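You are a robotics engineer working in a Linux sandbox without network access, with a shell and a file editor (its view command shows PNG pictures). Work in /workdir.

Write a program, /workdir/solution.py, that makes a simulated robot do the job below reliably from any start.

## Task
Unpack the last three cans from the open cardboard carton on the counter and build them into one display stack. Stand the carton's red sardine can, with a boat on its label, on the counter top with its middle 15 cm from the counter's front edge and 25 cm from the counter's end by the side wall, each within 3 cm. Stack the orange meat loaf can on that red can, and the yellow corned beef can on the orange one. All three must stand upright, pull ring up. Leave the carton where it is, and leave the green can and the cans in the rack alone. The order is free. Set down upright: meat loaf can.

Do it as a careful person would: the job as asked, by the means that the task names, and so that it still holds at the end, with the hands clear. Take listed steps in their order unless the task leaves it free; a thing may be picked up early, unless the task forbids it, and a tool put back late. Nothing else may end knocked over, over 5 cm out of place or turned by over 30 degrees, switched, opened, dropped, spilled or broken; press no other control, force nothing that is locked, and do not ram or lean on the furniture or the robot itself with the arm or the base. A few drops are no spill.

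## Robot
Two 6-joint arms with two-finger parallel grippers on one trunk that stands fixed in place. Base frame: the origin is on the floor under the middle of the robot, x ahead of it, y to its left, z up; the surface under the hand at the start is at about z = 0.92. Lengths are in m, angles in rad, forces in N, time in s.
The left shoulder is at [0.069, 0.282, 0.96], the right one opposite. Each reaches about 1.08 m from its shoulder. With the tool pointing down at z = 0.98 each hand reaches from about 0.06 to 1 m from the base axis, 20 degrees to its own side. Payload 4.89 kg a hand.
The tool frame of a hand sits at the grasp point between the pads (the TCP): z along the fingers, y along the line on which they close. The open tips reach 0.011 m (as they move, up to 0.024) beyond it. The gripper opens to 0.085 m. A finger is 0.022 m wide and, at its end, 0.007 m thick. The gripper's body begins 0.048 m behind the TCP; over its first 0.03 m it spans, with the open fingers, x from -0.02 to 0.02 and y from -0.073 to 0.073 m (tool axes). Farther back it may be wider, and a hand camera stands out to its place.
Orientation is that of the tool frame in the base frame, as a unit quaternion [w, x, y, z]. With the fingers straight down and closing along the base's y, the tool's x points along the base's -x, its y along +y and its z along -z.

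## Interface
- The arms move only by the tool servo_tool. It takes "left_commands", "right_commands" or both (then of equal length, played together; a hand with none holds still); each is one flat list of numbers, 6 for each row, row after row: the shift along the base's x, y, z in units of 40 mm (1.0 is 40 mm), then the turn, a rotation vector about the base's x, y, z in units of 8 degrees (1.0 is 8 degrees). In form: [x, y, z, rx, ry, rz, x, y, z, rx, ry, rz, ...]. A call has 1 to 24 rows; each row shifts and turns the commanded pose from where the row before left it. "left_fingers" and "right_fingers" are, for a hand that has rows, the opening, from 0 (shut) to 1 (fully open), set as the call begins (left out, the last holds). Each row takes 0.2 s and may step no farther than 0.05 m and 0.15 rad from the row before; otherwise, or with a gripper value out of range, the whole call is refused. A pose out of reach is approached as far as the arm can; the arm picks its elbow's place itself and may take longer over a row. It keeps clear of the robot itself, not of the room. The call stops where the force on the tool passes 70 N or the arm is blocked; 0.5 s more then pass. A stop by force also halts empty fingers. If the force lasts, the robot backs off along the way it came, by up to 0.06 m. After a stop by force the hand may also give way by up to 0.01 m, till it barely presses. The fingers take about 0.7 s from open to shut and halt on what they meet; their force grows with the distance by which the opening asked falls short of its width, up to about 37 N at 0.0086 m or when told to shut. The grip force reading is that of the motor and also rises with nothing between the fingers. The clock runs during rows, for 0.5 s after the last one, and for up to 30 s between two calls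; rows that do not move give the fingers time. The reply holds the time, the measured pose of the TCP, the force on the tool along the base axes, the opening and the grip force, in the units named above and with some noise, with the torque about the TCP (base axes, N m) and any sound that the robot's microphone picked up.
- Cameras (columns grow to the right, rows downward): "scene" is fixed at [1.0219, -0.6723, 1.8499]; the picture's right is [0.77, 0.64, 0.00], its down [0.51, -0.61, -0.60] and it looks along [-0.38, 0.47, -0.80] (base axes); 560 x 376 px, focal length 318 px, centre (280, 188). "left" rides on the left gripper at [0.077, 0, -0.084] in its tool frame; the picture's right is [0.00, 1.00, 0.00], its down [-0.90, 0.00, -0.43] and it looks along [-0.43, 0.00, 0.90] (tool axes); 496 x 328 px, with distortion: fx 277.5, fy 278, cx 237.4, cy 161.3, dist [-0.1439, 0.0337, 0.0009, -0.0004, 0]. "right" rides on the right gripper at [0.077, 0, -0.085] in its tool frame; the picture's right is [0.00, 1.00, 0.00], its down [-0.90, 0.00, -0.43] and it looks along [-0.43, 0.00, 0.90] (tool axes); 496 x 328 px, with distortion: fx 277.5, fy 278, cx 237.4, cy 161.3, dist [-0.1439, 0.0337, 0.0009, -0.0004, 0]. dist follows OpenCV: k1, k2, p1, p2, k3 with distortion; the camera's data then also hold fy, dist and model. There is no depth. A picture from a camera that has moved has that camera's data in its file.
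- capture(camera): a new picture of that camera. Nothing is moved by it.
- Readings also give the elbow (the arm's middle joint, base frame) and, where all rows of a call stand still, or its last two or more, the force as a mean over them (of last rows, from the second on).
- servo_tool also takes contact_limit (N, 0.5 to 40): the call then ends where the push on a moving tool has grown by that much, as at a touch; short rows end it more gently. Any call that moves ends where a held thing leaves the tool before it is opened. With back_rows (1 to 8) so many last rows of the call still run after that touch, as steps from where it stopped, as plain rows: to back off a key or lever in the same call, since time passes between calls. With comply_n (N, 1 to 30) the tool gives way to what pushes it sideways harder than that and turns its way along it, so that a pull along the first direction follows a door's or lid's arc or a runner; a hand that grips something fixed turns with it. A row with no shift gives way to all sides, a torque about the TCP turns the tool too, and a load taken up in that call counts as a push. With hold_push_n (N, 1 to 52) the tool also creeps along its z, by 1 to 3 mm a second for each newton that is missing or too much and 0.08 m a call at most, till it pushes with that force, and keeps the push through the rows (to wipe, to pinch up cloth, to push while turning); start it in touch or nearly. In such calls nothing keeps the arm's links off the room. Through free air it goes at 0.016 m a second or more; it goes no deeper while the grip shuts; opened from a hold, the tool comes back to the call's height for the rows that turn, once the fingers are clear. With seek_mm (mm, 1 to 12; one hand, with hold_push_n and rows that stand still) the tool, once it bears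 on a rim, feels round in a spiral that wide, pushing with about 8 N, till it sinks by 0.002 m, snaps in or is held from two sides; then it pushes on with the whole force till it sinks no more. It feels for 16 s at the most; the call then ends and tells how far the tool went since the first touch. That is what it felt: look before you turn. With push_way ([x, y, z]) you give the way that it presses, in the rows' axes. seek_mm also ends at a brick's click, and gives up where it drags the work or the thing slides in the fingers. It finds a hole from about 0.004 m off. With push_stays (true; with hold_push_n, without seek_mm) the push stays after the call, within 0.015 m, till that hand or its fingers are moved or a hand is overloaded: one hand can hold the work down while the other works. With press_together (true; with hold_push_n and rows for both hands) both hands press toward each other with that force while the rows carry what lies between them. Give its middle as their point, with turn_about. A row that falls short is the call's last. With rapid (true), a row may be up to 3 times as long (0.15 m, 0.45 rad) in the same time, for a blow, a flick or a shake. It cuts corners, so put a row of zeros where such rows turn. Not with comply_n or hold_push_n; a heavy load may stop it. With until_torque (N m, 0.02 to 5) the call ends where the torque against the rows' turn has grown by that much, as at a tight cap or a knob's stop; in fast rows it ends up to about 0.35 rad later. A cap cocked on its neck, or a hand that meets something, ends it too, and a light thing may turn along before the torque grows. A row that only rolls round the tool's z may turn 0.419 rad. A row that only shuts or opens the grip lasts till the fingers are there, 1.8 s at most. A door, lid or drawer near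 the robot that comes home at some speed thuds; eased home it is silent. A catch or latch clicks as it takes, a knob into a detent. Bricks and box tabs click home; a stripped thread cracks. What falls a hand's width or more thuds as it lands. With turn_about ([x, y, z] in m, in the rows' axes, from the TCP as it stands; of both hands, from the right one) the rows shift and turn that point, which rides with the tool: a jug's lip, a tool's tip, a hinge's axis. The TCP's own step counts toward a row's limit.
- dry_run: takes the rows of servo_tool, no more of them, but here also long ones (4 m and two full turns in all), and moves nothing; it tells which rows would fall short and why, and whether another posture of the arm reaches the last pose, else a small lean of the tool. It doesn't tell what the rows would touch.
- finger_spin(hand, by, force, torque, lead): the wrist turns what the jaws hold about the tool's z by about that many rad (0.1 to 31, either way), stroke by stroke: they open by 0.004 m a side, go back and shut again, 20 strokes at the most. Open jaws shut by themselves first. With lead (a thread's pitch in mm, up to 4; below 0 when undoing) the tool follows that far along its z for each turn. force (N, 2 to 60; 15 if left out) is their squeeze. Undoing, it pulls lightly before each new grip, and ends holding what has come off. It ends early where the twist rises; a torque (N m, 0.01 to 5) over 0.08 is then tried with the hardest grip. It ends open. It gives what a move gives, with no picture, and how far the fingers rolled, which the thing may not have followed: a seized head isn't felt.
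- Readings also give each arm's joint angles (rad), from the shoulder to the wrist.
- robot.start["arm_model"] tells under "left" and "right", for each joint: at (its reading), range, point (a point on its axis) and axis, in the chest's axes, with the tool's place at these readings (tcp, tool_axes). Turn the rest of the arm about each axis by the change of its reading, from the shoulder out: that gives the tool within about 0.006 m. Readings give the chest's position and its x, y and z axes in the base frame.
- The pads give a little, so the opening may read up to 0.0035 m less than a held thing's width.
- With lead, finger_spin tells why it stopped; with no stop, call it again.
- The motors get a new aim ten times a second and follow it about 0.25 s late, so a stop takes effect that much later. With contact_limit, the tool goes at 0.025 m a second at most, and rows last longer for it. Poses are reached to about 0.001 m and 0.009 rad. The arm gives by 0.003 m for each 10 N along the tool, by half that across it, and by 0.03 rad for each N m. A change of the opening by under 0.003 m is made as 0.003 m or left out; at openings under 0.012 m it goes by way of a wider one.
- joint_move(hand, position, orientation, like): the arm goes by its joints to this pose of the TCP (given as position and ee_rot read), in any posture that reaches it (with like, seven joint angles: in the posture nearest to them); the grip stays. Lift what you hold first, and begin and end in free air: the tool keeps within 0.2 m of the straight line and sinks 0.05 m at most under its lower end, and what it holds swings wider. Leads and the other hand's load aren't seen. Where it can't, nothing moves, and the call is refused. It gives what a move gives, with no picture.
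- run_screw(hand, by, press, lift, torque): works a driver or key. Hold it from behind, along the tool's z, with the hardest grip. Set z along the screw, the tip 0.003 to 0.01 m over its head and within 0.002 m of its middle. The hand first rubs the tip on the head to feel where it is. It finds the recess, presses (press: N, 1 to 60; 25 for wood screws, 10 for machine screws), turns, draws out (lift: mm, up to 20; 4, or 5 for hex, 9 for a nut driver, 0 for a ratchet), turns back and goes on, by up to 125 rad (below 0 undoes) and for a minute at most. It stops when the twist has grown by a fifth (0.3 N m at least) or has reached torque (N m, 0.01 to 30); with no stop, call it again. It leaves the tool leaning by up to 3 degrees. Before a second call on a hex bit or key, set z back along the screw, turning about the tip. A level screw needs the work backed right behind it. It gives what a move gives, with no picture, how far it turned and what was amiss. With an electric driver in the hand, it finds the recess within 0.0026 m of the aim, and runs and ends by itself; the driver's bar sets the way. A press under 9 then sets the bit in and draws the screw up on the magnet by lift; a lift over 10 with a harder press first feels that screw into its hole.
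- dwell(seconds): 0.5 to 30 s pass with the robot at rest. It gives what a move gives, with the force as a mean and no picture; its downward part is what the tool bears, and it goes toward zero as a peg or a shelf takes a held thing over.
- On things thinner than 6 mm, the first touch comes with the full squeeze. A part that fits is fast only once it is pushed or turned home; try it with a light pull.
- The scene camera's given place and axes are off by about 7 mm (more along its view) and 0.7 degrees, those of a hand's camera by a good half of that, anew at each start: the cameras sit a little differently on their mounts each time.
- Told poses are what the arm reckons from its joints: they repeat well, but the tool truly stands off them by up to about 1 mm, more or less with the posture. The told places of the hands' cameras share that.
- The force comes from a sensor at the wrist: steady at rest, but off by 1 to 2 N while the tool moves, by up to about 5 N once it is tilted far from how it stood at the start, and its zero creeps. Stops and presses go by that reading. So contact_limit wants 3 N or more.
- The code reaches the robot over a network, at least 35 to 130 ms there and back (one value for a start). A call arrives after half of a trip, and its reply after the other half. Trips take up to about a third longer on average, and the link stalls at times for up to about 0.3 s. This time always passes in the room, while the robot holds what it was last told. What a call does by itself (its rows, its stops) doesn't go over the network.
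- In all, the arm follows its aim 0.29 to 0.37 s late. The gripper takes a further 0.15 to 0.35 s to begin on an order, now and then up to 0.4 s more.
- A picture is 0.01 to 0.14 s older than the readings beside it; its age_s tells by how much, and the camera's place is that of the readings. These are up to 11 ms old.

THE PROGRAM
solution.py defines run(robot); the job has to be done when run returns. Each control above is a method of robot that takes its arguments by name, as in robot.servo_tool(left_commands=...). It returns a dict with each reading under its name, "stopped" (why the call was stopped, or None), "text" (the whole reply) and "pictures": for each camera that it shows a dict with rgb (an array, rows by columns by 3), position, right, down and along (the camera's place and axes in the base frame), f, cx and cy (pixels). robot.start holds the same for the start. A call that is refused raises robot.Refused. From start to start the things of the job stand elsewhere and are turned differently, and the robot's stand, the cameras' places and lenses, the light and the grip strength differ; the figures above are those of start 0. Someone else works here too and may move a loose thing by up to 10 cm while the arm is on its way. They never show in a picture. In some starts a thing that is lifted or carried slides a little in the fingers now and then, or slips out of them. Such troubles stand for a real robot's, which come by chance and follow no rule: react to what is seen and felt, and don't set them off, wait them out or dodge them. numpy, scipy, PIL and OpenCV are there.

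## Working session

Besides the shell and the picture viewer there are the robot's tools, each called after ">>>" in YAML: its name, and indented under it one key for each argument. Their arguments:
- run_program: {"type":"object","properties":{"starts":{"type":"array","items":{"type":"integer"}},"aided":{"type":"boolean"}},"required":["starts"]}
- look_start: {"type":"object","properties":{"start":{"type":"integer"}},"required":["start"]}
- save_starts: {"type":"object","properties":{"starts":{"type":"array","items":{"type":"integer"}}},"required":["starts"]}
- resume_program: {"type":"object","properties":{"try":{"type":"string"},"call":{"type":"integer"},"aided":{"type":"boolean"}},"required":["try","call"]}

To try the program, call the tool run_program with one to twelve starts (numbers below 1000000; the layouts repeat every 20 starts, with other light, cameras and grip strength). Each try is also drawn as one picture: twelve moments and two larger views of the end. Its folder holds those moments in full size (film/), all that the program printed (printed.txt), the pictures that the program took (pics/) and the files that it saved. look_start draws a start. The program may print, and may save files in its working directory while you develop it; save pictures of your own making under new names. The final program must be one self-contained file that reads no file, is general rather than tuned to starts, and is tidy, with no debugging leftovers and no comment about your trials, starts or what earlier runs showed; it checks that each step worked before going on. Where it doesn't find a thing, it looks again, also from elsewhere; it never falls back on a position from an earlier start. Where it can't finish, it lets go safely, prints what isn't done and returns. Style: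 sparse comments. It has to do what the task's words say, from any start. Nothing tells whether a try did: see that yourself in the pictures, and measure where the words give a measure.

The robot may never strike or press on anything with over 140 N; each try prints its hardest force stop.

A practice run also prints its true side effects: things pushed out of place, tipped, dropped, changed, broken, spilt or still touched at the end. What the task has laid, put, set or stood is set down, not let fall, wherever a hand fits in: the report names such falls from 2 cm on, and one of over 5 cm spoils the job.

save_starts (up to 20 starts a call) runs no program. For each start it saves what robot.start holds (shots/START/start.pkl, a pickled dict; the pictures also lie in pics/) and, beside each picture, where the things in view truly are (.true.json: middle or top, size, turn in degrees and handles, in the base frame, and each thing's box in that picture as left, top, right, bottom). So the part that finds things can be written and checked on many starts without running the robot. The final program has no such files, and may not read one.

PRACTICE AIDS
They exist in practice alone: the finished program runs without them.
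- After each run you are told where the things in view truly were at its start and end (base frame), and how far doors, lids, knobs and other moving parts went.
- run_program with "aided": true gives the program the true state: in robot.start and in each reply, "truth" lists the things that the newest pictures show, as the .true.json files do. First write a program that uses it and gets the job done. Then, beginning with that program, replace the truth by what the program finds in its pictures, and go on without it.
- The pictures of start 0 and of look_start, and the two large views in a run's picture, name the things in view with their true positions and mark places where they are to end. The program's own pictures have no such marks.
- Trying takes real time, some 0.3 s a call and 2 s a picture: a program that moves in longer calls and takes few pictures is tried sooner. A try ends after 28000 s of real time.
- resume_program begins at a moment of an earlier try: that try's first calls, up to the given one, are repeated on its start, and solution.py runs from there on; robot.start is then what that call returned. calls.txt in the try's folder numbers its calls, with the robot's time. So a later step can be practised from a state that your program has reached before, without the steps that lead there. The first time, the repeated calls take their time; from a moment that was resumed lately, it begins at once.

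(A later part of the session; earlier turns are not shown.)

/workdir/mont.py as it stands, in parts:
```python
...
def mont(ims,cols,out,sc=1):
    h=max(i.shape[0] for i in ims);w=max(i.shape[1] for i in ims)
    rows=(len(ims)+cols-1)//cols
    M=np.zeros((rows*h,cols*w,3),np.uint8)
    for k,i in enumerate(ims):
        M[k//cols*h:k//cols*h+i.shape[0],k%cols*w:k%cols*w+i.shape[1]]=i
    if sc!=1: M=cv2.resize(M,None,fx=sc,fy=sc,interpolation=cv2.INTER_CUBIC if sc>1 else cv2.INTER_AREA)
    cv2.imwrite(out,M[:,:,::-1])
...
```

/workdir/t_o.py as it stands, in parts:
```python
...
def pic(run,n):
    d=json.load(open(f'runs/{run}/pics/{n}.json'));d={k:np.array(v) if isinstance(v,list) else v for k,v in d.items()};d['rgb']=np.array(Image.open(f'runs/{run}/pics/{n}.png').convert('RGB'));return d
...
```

View /workdir/runs/021_start1000/film.png

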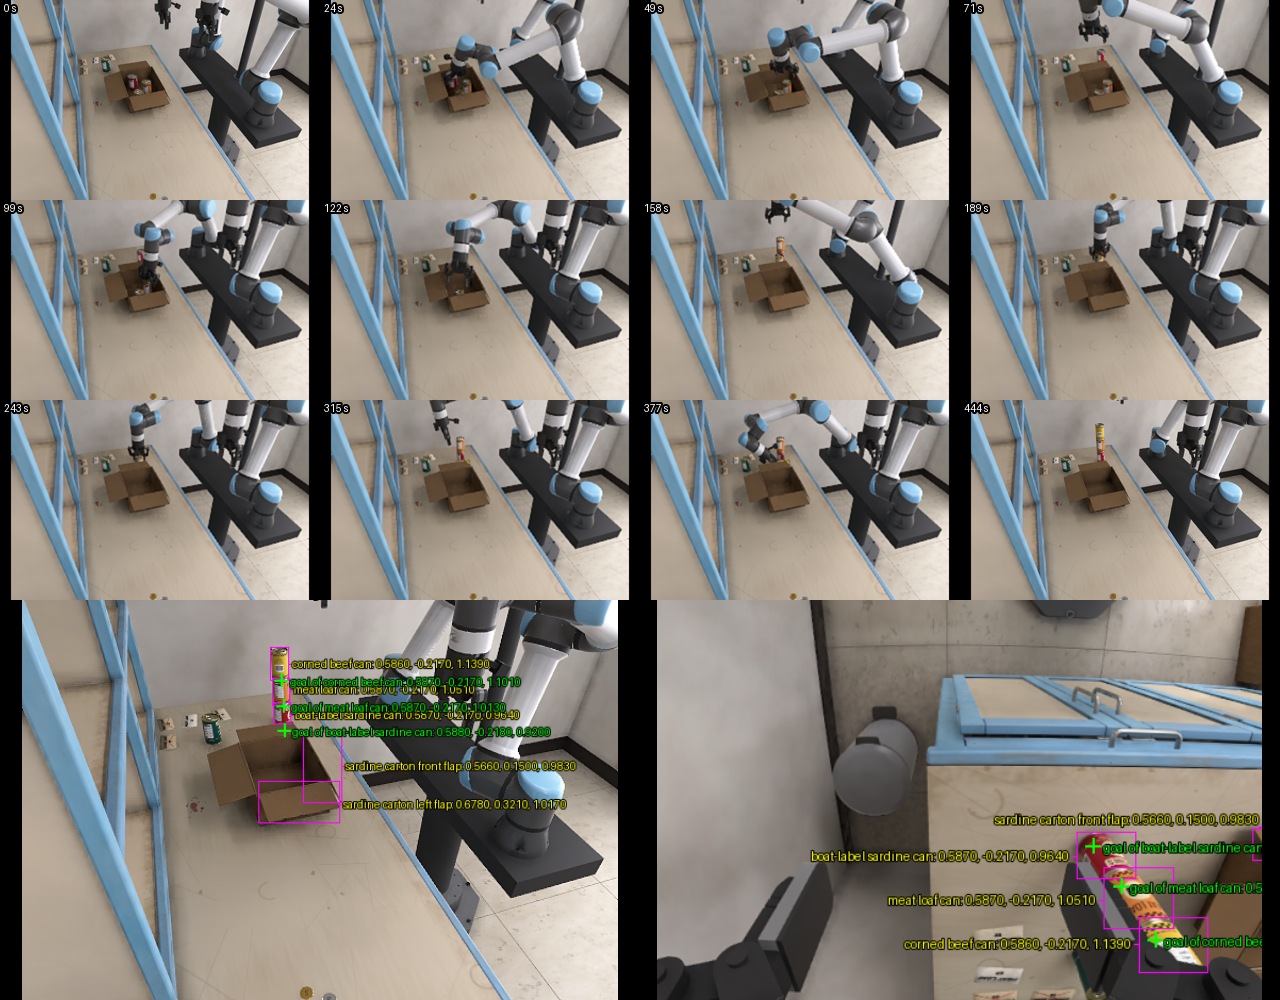

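```bash
cd /workdir && cat > t_c.py <<'EOF'
from t_o import *
ims=[]
for n in ('100_left','102_left','106_right','132_right'):
    p=pic('021_start1000',n);print(n,p['position'],p['along']);ims.append(p['rgb'])
mont(ims,4,'/tmp/a.png',.8)
EOF
python t_c.py
```

```text
100_left [0.588  0.0006 1.3129] [-0.0011 -0.6409 -0.7677]
102_left [ 0.3765 -0.16    1.3122] [ 0.6214 -0.1697 -0.7649]
106_right [ 0.5932 -0.0698  1.1254] [ 0.0996 -0.5728 -0.8137]
132_right [ 0.6456 -0.0734  1.1271] [-0.1954 -0.5424 -0.8171]
```

View /tmp/a.png

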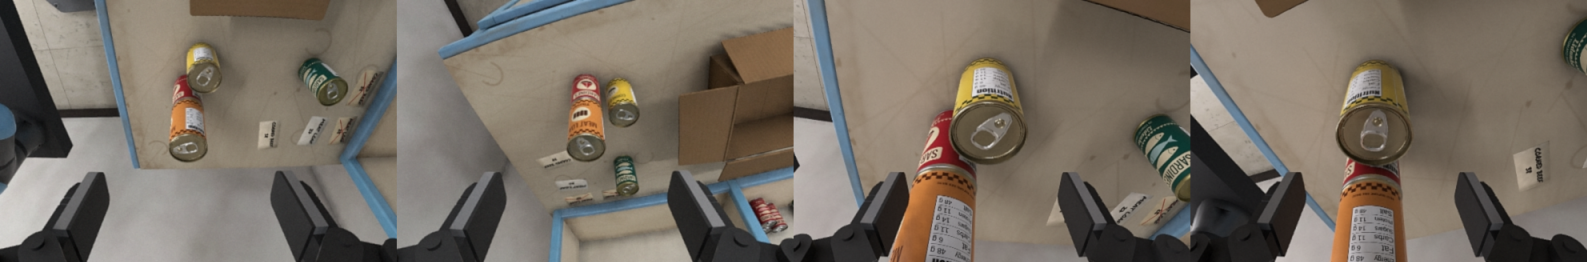

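```bash
cd /workdir && md5sum solution.py && wc -l src/*.py && cat mk.sh && cat src/a_head.py src/b_vision.py
```

```text
3199915842ff222b1dcee69a58200255  solution.py
   90 src/a_head.py
  402 src/b_vision.py
  173 src/c_arm.py
  286 src/d_plan.py
  417 src/e_job.py
   97 src/x_aided.py
    3 src/x_fail.py
   27 src/x_lay.py
   45 src/x_spy.py
   40 src/x_topple.py
 1580 total
#!/bin/bash
cd /workdir/src; cat $(for n in "$@"; do echo $n.py; done) > ../solution.py
"""Unpack three cans from an open carton and stack them on the counter."""
from dataclasses import dataclass

import cv2
import numpy as np
from scipy.spatial.transform import Rotation

COUNTER_Z = 0.92
COUNTER_DEPTH, COUNTER_LENGTH = 0.55, 1.23
TRIM_WIDTH = 0.018
GOAL_FROM_FRONT, GOAL_FROM_END = 0.15, 0.25
CAN_R, CAN_H = 0.027, 0.0875
CARTON_HALF = np.array([0.091, 0.121])
CARTON_FLOOR, CARTON_RIM, FLAP = 0.004, 0.104, 0.095
ORDER = ("red", "orange", "yellow")
LABELS = (*ORDER, "green")
GOOD_FIT = 0.42  # edge support from which an outline counts as seen
PLAIN_END = 0.29  # a can end that matches the pull ring less than this is its bottom
HANDS = ("left", "right")
FULL_OPENING, GRASP_OPENING = 0.085, 0.066
HOVER, ROLL_STROKE = 0.04, 0.045
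HOME = (0.38, 0.44, 1.25)
CAMERA_PLACE, CAMERA_ALONG = np.array([0.077, 0, -0.084]), np.array([-0.43, 0, 0.903])
CAMERA_TILT = np.radians(25.5)
MOST_SETBACKS, MOST_STALLS = 30, 7
UP = np.array([0.0, 0.0, 1.0])


class Setback(Exception):
    """A step did not work; look again and go on from what is seen."""


@dataclass
class Can:
    centre: np.ndarray
    axis: np.ndarray
    covered: bool = False

    @property
    def standing(self):
        return abs(self.axis[2]) > 0.97

    @property
    def top(self):
        return self.centre + self.axis * CAN_H / 2

    @property
    def foot(self):
        return self.centre - self.axis * CAN_H / 2


def norm(v):
    return np.linalg.norm(v, axis=-1)


def unit(v):
    return v / np.maximum(norm(v), 1e-9)[..., None]


def dot(a, b):
    return np.sum(a * b, axis=-1)


def wrap(angle):
    return (angle + np.pi) % (2 * np.pi) - np.pi


def heading(yaw):
    return np.stack([np.cos(yaw), np.sin(yaw), np.zeros_like(yaw)], axis=-1)


def grid(*axes):
    return np.stack(np.meshgrid(*axes, indexing="ij"), axis=-1).reshape(-1, len(axes))


@dataclass
class Site:
    """A level frame in the room: the counter's corner or the carton's middle."""
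    origin: np.ndarray
    yaw: float

    @property
    def axes(self):
        return Rotation.from_euler("z", self.yaw).as_matrix()

    def to_world(self, points):
        return self.origin + np.asarray(points) @ self.axes.T

    def to_local(self, points):
        return (points - self.origin) @ self.axes


# Vision. Things are found by laying their outlines over the pictures and keeping the pose that fits best.

def ramp(value, low, high):
    return np.clip((value - low) / (high - low), 0, 1)


class View:
    """A picture with maps of its edges and colours."""

    def __init__(self, picture, shift=0.0):
        self.origin = picture["position"] + shift
        self.axes = np.array([picture["right"], picture["down"], picture["along"]])
        self.focal = np.array([picture["f"], picture.get("fy", picture["f"])])
        self.middle = np.array([picture["cx"], picture["cy"]])
        self.dist = np.array(picture.get("dist", np.zeros(5)))
        rgb = picture["rgb"].astype(np.float32)
        self.open = np.ones(rgb.shape[:2], np.float32)
        self.sight = np.full(rgb.shape[:2], 9, np.float32)

        log = np.log(cv2.GaussianBlur(rgb, (0, 0), 0.8) + 10)
        self.light = log.mean(axis=-1)
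        channels = np.dstack([self.light, log[..., 0] - log[..., 1], log[..., 1] - log[..., 2]])
        slope = (cv2.Scharr(channels, -1, 1, 0) + 1j * cv2.Scharr(channels, -1, 0, 1)) / 32
        doubled = (slope ** 2).sum(axis=-1)
        strength = np.sqrt(np.abs(doubled)) + 1e-6
        doubled /= strength * (strength + 0.05)
        self.edges = np.dstack([doubled.real, doubled.imag])
        self.wide_edges = 1.5 * cv2.GaussianBlur(self.edges, (0, 0), 2)

        smooth = cv2.GaussianBlur(rgb, (0, 0), 1.0)
        log = np.log(smooth + 4)
        warm, yellow = log[..., 0] - log[..., 1], log[..., 1] - log[..., 2]
        hue, depth = np.degrees(np.arctan2(yellow, warm)), np.hypot(warm, yellow)
        shade = log[..., 0] - np.median(log[..., 0])
        glare = 16 * ramp(smooth[..., 0], 230, 250)  # overexposed orange looks yellower
        self.colours = {
            "red": ramp(depth, 0.25, 0.5) * ramp(hue, 38, 26) * ramp(hue, -50, -35),
            "orange": ramp(depth + 0.12 * shade, 0.55, 0.72) * ramp(hue, 38, 45) * ramp(hue - glare, 63, 58),
            "yellow": ramp(depth, 0.45, 0.7) * ramp(hue - glare, 61, 67) * ramp(hue, 110, 100),
            "green": ramp(warm, -0.08, -0.25) * ramp(yellow, -0.05, 0.05),
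            "trim": ramp(warm + yellow, 0.02, -0.15) * ramp(yellow, 0.08, 0.0),
            "card": ramp(depth, 0.27, 0.4) * ramp(hue, 38, 46) * ramp(hue, 72, 64)}

    def project(self, points):
        seen = ((points - self.origin) @ self.axes.T).astype(np.float32)
        x, y = (seen[..., k] / np.maximum(seen[..., 2], 0.01) for k in (0, 1))
        k1, k2, p1, p2, k3 = map(float, self.dist)
        r2 = np.minimum(x * x + y * y, 9)
        scale = 1 + r2 * (k1 + r2 * (k2 + r2 * k3)) + 2 * (p1 * y + p2 * x)
        return np.stack([x * scale + p2 * r2, y * scale + p1 * r2], axis=-1) * self.focal + self.middle

    def rays(self, pixels):
        lens = np.array([[self.focal[0], 0, self.middle[0]], [0, self.focal[1], self.middle[1]], [0, 0, 1]])
        flat = cv2.undistortPoints(np.reshape(pixels, (-1, 1, 2)).astype(float), lens, self.dist)[:, 0]
        return np.c_[flat, np.ones(len(flat))] @ self.axes

    def to_plane(self, pixels, z):
        rays = self.rays(pixels)
        return self.origin + rays * ((z - self.origin[2]) / np.minimum(rays[:, 2:], -1e-3))

    def hide(self, centres, radii):
        """Blank out what these balls cover."""
        depth = (centres - self.origin) @ self.axes[2]
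        for pixel, size in zip(self.project(centres)[depth > 0.02], (radii / depth)[depth > 0.02] * self.focal[0]):
            cv2.circle(self.open, tuple(np.clip(pixel, -9999, 9999).astype(int).tolist()), int(size), 0, -1)
        for layer in (self.sight, self.edges, self.wide_edges, *self.colours.values()):
            layer[self.open == 0] = 0

    def block(self, site, boxes):
        """End the lines of sight where they meet these boxes."""
        rays = self.rays(grid(*map(np.arange, self.sight.shape))[:, ::-1]) @ site.axes + 1e-9
        for box in boxes:
            low, high = (np.array(box) - site.to_local(self.origin))[:, None] / rays
            enter, leave = np.minimum(low, high).max(axis=-1), np.maximum(low, high).min(axis=-1)
            depth = np.where((enter > 0) & (enter < leave), enter + 0.008, 9)
            np.minimum(self.sight, depth.reshape(self.sight.shape), out=self.sight, casting="same_kind")

    def shows(self, points, pixels):
        return self.sample(self.sight, pixels) > np.abs((points - self.origin) @ self.axes[2])

    @staticmethod
    def sample(layer, pixels):
        table = pixels.reshape(len(pixels), -1, 2).astype(np.float32)
        values = np.concatenate([cv2.remap(layer, table[i:i + 30000], None, cv2.INTER_LINEAR)
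                                 for i in range(0, len(table), 30000)])
        return values.reshape(pixels.shape[:-1] + layer.shape[2:])

    def support(self, curves, wide=False, hidden_weight=1.0):
        """For each set of curves (sets x curves x points x 3): how well edges in the picture run along them."""
        found = total = 0
        for points in curves:
            pixels = self.project(points)
            step = np.diff(pixels, axis=-2)
            middles, length = pixels[..., 1:, :] - step / 2, norm(step) + 1e-6
            edge = self.sample(self.wide_edges if wide else self.edges, middles)
            shown = self.shows(points[..., 1:, :], middles)
            dx, dy = step[..., 0], step[..., 1]
            along = (edge[..., 0] * (dy * dy - dx * dx) - 2 * edge[..., 1] * dx * dy) / length
            found += np.sum(along * shown, axis=(1, 2))
            total += np.sum(length * np.where(shown, 1, hidden_weight), axis=(1, 2))
        return found / total


def lines(starts, ends, count):
    return starts[..., None, :] + np.linspace(0, 1, count)[:, None] * (ends - starts)[..., None, :]


def climb(score, start, steps, rounds=5):
    """Maximise by trying a shrinking grid around the best point so far."""
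    pattern = grid(*[np.arange(-2, 3)] * len(steps))
    best, steps = np.array(start, float), np.array(steps, float)
    for _ in range(rounds):
        tries = best + pattern * steps
        values = score(tries)
        best, steps = tries[np.argmax(values)], steps * 0.55
    return best, values.max()


def best_fit(fits):
    return max(fits, key=lambda fit: fit[1])


def pad_outline(opening):
    corners = np.array([[(0.011, 0.0013, -0.001), (0.011, 0.0013, -0.0365)],
                        [(0.011, 0.0072, -0.001), (0.011, 0.0072, -0.0365)],
                        [(0.011, 0.0015, -0.0375), (0.011, 0.007, -0.0375)],
                        [(0.011, 0.001, 0), (0.011, 0.0065, 0)],
                        [(0.009, 0, 0), (-0.009, 0, 0)],
                        [(-0.011, 0, -0.003), (-0.011, 0, -0.0365)]])
    corners += [0.001, opening / 2, tip_depth(opening) - 0.003]
    corners = np.vstack([corners, corners * [1, -1, 1]])
    return lines(corners[:, 0], corners[:, 1], 10)


def mount_error(view, position, axes, opening):
    """How far the hand camera sits from its told place (tool axes), from where it shows the finger pads."""
    outline = pad_outline(opening)

    def score(shifts, wide=False):
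        return view.support([position + (outline - shifts[:, None, None]) @ axes.T], wide)

    shifts = grid(*[np.arange(-0.012, 0.0121, 0.0012)] * 3)
    seeds = shifts[np.argsort(-score(shifts, wide=True))[:8]]
    return best_fit(climb(score, seed, [0.0008] * 3) for seed in seeds)


def placed(sites, points):
    """Local points as they lie for each (x, y, yaw) on the counter top."""
    sites = sites.reshape(len(sites), *[1] * (points.ndim - 1), 3)
    yaw = sites[..., 2]
    return (np.concatenate([sites[..., :2], np.full_like(sites[..., :1], COUNTER_Z)], axis=-1)
            + points[..., :1] * heading(yaw) + points[..., 1:2] * heading(yaw + np.pi / 2) + points[..., 2:] * UP)


def blobs(view, colour, least, count):
    """The middles of the largest patches of a colour."""
    mask = cv2.morphologyEx((view.colours[colour] > 0.5).astype(np.uint8), cv2.MORPH_CLOSE, np.ones((5, 5)))
    _, _, stats, middles = cv2.connectedComponentsWithStats(mask)
    areas = stats[1:, cv2.CC_STAT_AREA]
    return [middles[1 + i] for i in np.argsort(-areas)[:count] if areas[i] >= least]


def find_counter(view):
    """The counter's front corner by the side wall, where the blue strip along its front edge ends."""
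    strip = grid([0.006, 0.012], np.arange(0.006, 0.3, 0.012), [0.0])
    top = grid([0.024, 0.04, 0.08], np.arange(0.006, 0.3, 0.024), [0.0])
    beyond = grid(np.arange(0, 0.05, 0.006), [-0.03, -0.02, -0.01], [0.0])
    last = grid([0.006, 0.012], np.arange(0.004, 0.04, 0.006), [0.0])
    outline = lines(np.array([(TRIM_WIDTH, 0, 0), (TRIM_WIDTH, 0.15, 0), (0, 0, 0)]),
                    np.array([(TRIM_WIDTH, 0.15, 0), (TRIM_WIDTH, 0.3, 0), (0.15, 0, 0)]), 16)
    trim, bare = view.colours["trim"], view.open - view.colours["trim"]
    patches = (trim, strip, 1), (trim, last, 1), (bare, top, 2), (bare, beyond, 4)

    def share(layer, points, sites):
        return view.sample(layer, view.project(placed(sites, points))).mean(axis=-1)

    def score(sites):
        colours = np.prod([share(layer, points, sites) ** power for layer, points, power in patches], axis=0)
        return colours + view.support([placed(sites, outline)], wide=True)

    sites = grid(np.arange(0.2, 0.75, 0.006), np.arange(-0.9, 0.1, 0.008), [0.0])
    sites = sites[share(trim, last, sites) > 0.5]
    if not len(sites):
        return None, 0.0
    sites = np.concatenate([sites + [0, 0, yaw] for yaw in np.radians(np.arange(-9, 10, 1.5))])
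    site, quality = climb(score, sites[np.argmax(score(sites))], [0.003, 0.003, 0.01])
    return Site(np.r_[site[:2], COUNTER_Z], site[2]), quality


def carton_outline():
    x, y = CARTON_HALF
    rim, drop = CARTON_RIM - 0.002, -0.012 * UP
    front, back, side = np.array([(-x, y, rim), (x, y, rim), (0, FLAP, 0)])
    mirror = np.array([1, -1, 1])
    half = np.array([(front, back), (front, front * [1, 0, 1]), (back, back * [1, 0, 1]),
                     (front, front + side + drop), (back, back + side + drop),
                     (front + side + drop, back + side + drop), (back, back + [FLAP, 0, 0] + drop)])
    both = np.vstack([half, half * mirror])
    return lines(both[:, 0], both[:, 1], 12)


def find_carton(view):
    """The open carton, from its rim and its spread flaps."""
    outline = carton_outline()
    card = grid(np.linspace(-0.07, 0.07, 4), np.linspace(-0.2, 0.2, 9), [CARTON_RIM - 0.006])

    def score(sites, wide=True):
        return (view.support([placed(sites, outline)], wide)
                + 0.3 * view.sample(view.colours["card"], view.project(placed(sites, card))).mean(axis=-1))

    fits = []
    for pixel in blobs(view, "card", 2500, 2):
        middle = view.to_plane(pixel, COUNTER_Z + CARTON_RIM)[0]
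        sites = grid(middle[0] + np.arange(-0.08, 0.081, 0.008), middle[1] + np.arange(-0.12, 0.121, 0.008),
                     np.radians(np.arange(-16, 17, 4)))
        fits += [climb(score, site, [0.004, 0.004, 0.03], 4) for site in sites[np.argsort(-score(sites))[:5]]]
    if not fits:
        return None, 0.0
    site, quality = climb(lambda sites: score(sites, wide=False), best_fit(fits)[0], [0.001, 0.001, 0.005], 3)
    return Site(np.r_[site[:2], COUNTER_Z], site[2]), quality


class Cylinders:
    """Trial poses of a can, as one view would show them."""

    def __init__(self, view, centres, axes, covered=False):
        self.view, self.centres, self.axes, self.covered = view, centres, axes, covered
        offset = view.origin - centres
        self.along = dot(offset, axes)
        radial = offset - self.along[:, None] * axes + 1e-7
        self.near = unit(radial)
        self.half_angle = np.arccos(np.minimum(CAN_R / norm(radial), 1))[:, None, None]
        self.side_shown = ramp((norm(radial) - CAN_R) / norm(offset), 0.03, 0.35)

    def surface(self, angles, heights, radius=CAN_R):
        parts = np.broadcast_arrays(radius * np.cos(angles), radius * np.sin(angles), heights * CAN_H / 2)
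        frames = np.stack([self.near, np.cross(self.axes, self.near), self.axes], axis=1)
        return self.centres[:, None, None] + np.stack(parts, axis=-1) @ frames[:, None]

    def outline(self, count):
        ends = np.array([[-1.0], [1.0]])
        arcs = np.where((self.along[:, None, None] * ends > CAN_H / 2) & (not self.covered), np.pi, self.half_angle)
        return [self.surface(arcs * np.linspace(-1, 1, count), ends, CAN_R - 0.0002),
                self.surface(self.half_angle * ends, np.linspace(-1, 1, count // 3) * (self.half_angle > 0))]

    def support(self, wide=False):
        return self.view.support(self.outline(15 if wide else 33), wide, hidden_weight=0.45)

    def label(self, layer):
        points = self.surface(self.half_angle * np.linspace(-0.6, 0.6, 9), np.linspace(-0.8, 0.8, 9)[:, None])
        pixels = self.view.project(points)
        return self.side_shown * np.mean(self.view.sample(layer, pixels) * self.view.shows(points, pixels), axis=(1, 2))


def resting(tries, z):
    """Centres and axes for (x, y) of standing cans or (x, y, bearing) of lying ones."""
    centres = np.c_[tries[:, :2], np.broadcast_to(z, len(tries))]
    return centres, heading(tries[:, 2]) if tries.shape[1] == 3 else np.tile(UP, (len(tries), 1))


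def settle(views, can, reach=0.0):
    """The best fit of a resting can within reach of a guess."""
    def score(tries, wide):
        return sum(Cylinders(view, *resting(tries, can.centre[2]), can.covered).support(wide) for view in views)

    shifts = np.arange(-reach, reach + 1e-6, 0.002 if can.standing else 0.004)
    turns = [] if can.standing else [np.arctan2(can.axis[1], can.axis[0]) + np.radians(np.arange(-12, 13, 6))]
    tries = grid(can.centre[0] + shifts, can.centre[1] + shifts, *turns)
    best = tries[np.argmax(score(tries, True))]
    for wide, steps in ((True, [0.002, 0.002, 0.05]), (False, [0.001, 0.001, 0.02])):
        best, _ = climb(lambda tries: score(tries, wide), best, steps[:len(best)], 3)
    centres, axes = resting(best[None], can.centre[2])
    return Can(centres[0], can.axis if can.standing else axes[0], can.covered)


def as_seen(view, can):
    return Cylinders(view, can.centre[None], can.axis[None], can.covered)


def support(view, can):
    return as_seen(view, can).support()[0]


def label_colour(views, can):
    """The colour that clearly leads on the can's label, and its share of the label."""
    seen = [as_seen(view, can) for view in views]
    shown = sum(one.label(one.view.open)[0] for one in seen) + 0.1
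    shares = {colour: sum(one.label(one.view.colours[colour])[0] for one in seen) / shown for colour in LABELS}
    second, colour = sorted(shares, key=shares.get)[-2:]
    return colour, shares[colour] * (shares[colour] > 2 * shares[second])


def can_guesses(view, room):
    """Where the view has outlines like a can's: lying, standing or stacked."""
    guesses = []
    for height, step in ((CAN_R, 0.008), (0.5 * CAN_H, 0.004), (1.5 * CAN_H, 0.004), (2.5 * CAN_H, 0.003)):
        spots = grid(np.arange(0, COUNTER_DEPTH, step), np.arange(0, COUNTER_LENGTH, step), [height])
        spots = room.counter.to_world(spots)
        spots[:, 2] += room.floor(spots) - COUNTER_Z
        near = (view.origin[2] - spots[:, 2] > 0.08) & (norm(view.origin - spots) < 0.6)
        spots = spots[near & (view.sample(view.open, view.project(spots)[:, None])[:, 0] > 0)]
        if not len(spots):
            continue
        bearings = np.radians(np.arange(0, 180, 15))[:, None] if height == CAN_R else np.zeros((1, 0))
        tries = np.c_[np.repeat(spots[:, :2], len(bearings), axis=0), np.tile(bearings, (len(spots), 1))]
        centres, axes = resting(tries, np.repeat(spots[:, 2], len(bearings)))
        scores = Cylinders(view, centres, axes).support(wide=True)
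        for _ in range(8):
            best = np.argmax(scores)
            if scores[best] > 0.25:
                guesses.append(Can(centres[best], axes[best]))
            scores[norm(centres - centres[best]) < 0.02] = 0
    guesses = [settle([view], can) for can in guesses]
    return [can for can in guesses if support(view, can) > 0.4]


def overlapping(one, other):
    reach = np.linspace(-1, 1, 5)[:, None] * (CAN_H / 2 - CAN_R)
    gaps = norm((one.centre + reach * one.axis)[:, None] - (other.centre + reach * other.axis))
    return gaps.min() < 2 * CAN_R - 0.008


def name_cans(views, guesses):
    """The guesses that the views bear out, by the colour of their labels."""
    fits = [(np.array([support(view, can) for view in views]), can) for can in guesses]
    found, taken = {}, []
    for edges, can in sorted(fits, key=lambda fit: -np.sum(np.maximum(fit[0] - 0.25, 0) ** 2)):
        if any(overlapping(can, other) for other in taken):
            continue
        showing = [view for view, edge in zip(views, edges) if edge > 0.33]
        colour, share = label_colour(showing, can)
        if share > 0.15 and edges.max() + share / 2 > 0.68:
            if colour not in found:
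                found[colour] = settle(showing, can)
                taken.append(can)
        elif edges.max() > 0.6:
            taken.append(can)
    for can in sorted(taken, key=lambda can: can.centre[2]):
        found.update(carriers(views, can))
    return found


def carriers(views, can):
    """The cans under a stacked one, by the colour of their labels."""
    found = {}
    while can.centre[2] > COUNTER_Z + CAN_H:
        can = Can(can.centre - CAN_H * UP, UP, covered=True)
        showing = [view for view in views if as_seen(view, can).label(view.open)[0] > 0.7]
        if not showing:
            break
        can = settle(showing, can, 0.01)
        colour, share = label_colour(showing, can)
        if share > 0.12 and max(support(view, can) for view in showing) > 0.25:
            found[colour] = can
    return found


def tab_outline():
    """The pull ring's edges, hole and rivet, as complex numbers in the plane of the lid."""
    half = np.array([[(-12.5, 3), (-12, 6), (-9.5, 8.3), (-5, 9), (1, 9)],
                     [(4, 8.6), (8, 7.2), (12, 5.8), (16, 4.2), (19, 3)],
                     [(-4, 6.8), (0, 6.5), (2, 5), (2.6, 2.5), (2.7, 0)],
                     [(7.6, 0), (8.5, 2.2), (10.7, 3.1), (12.9, 2.2), (13.8, 0)]]) @ [0.001, 0.001j]
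    return np.array([np.interp(np.linspace(0, 4, 13), np.arange(5), curve) for curve in (*half, *half.conj())])


def tab_match(view, can):
    """Which end of the can the view faces (+1 or -1 along its axis), and how much that end looks like a pull ring."""
    end = np.sign((view.origin - can.centre) @ can.axis)
    middle = can.centre + end * (CAN_H / 2 - 0.0015) * can.axis
    first = unit(np.cross(can.axis, [0.3, 0.5, 0.8]))
    tries = grid(np.radians(np.arange(0, 360, 6)), *[np.arange(-0.002, 0.0021, 0.001)] * 2)[:, None, None]
    flat = tab_outline() * np.exp(1j * tries[..., 0]) + tries[..., 1:] @ [1, 1j]
    points = middle + flat.real[..., None] * first + flat.imag[..., None] * np.cross(can.axis, first)
    if abs(unit(view.origin - middle) @ can.axis) < 0.35 or view.shows(points, view.project(points)).mean() < 0.9:
        return end, None
    return end, view.support([points]).max()


def held_fit(view, position, axes, held):
    """The gripped can in the tool frame: it may have slid or swung between the pads since it was as given."""
    pivot = held.centre - (held.centre @ held.axis) * held.axis
    level = np.array([axes[2, 2], -axes[2, 0]])

    def poses(tries):
        turns = Rotation.from_rotvec(np.outer(tries[:, 2], [0, 1, 0]))
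        return pivot + turns.apply(held.centre - pivot) + np.insert(tries[:, :2], 1, 0, axis=1), turns.apply(held.axis)

    def score(tries, wide):
        centres, lengthwise = poses(tries)
        cans = Cylinders(view, position + centres @ axes.T, lengthwise @ axes.T)
        groove = cans.surface(np.linspace(-np.pi, np.pi, 25), np.sign(cans.along)[:, None, None], CAN_R - 0.0036)
        unlikely = 1.5 * norm(tries[:, :2]) + 10 * np.abs(tries[:, :2] @ level) + 0.3 * np.abs(tries[:, 2])
        return view.support([*cans.outline(25), groove], wide) - unlikely

    tries = grid(np.arange(-0.03, 0.031, 0.002), np.arange(-0.008, 0.041, 0.002), np.radians(np.arange(-25, 26, 5)))
    seeds = tries[np.argsort(-score(tries, True))[:6]]
    best, _ = best_fit(climb(lambda tries: score(tries, False), seed, [0.001, 0.001, 0.03], 3) for seed in seeds)
    centres, lengthwise = poses(best[None])
    return Can(centres[0], lengthwise[0])
```

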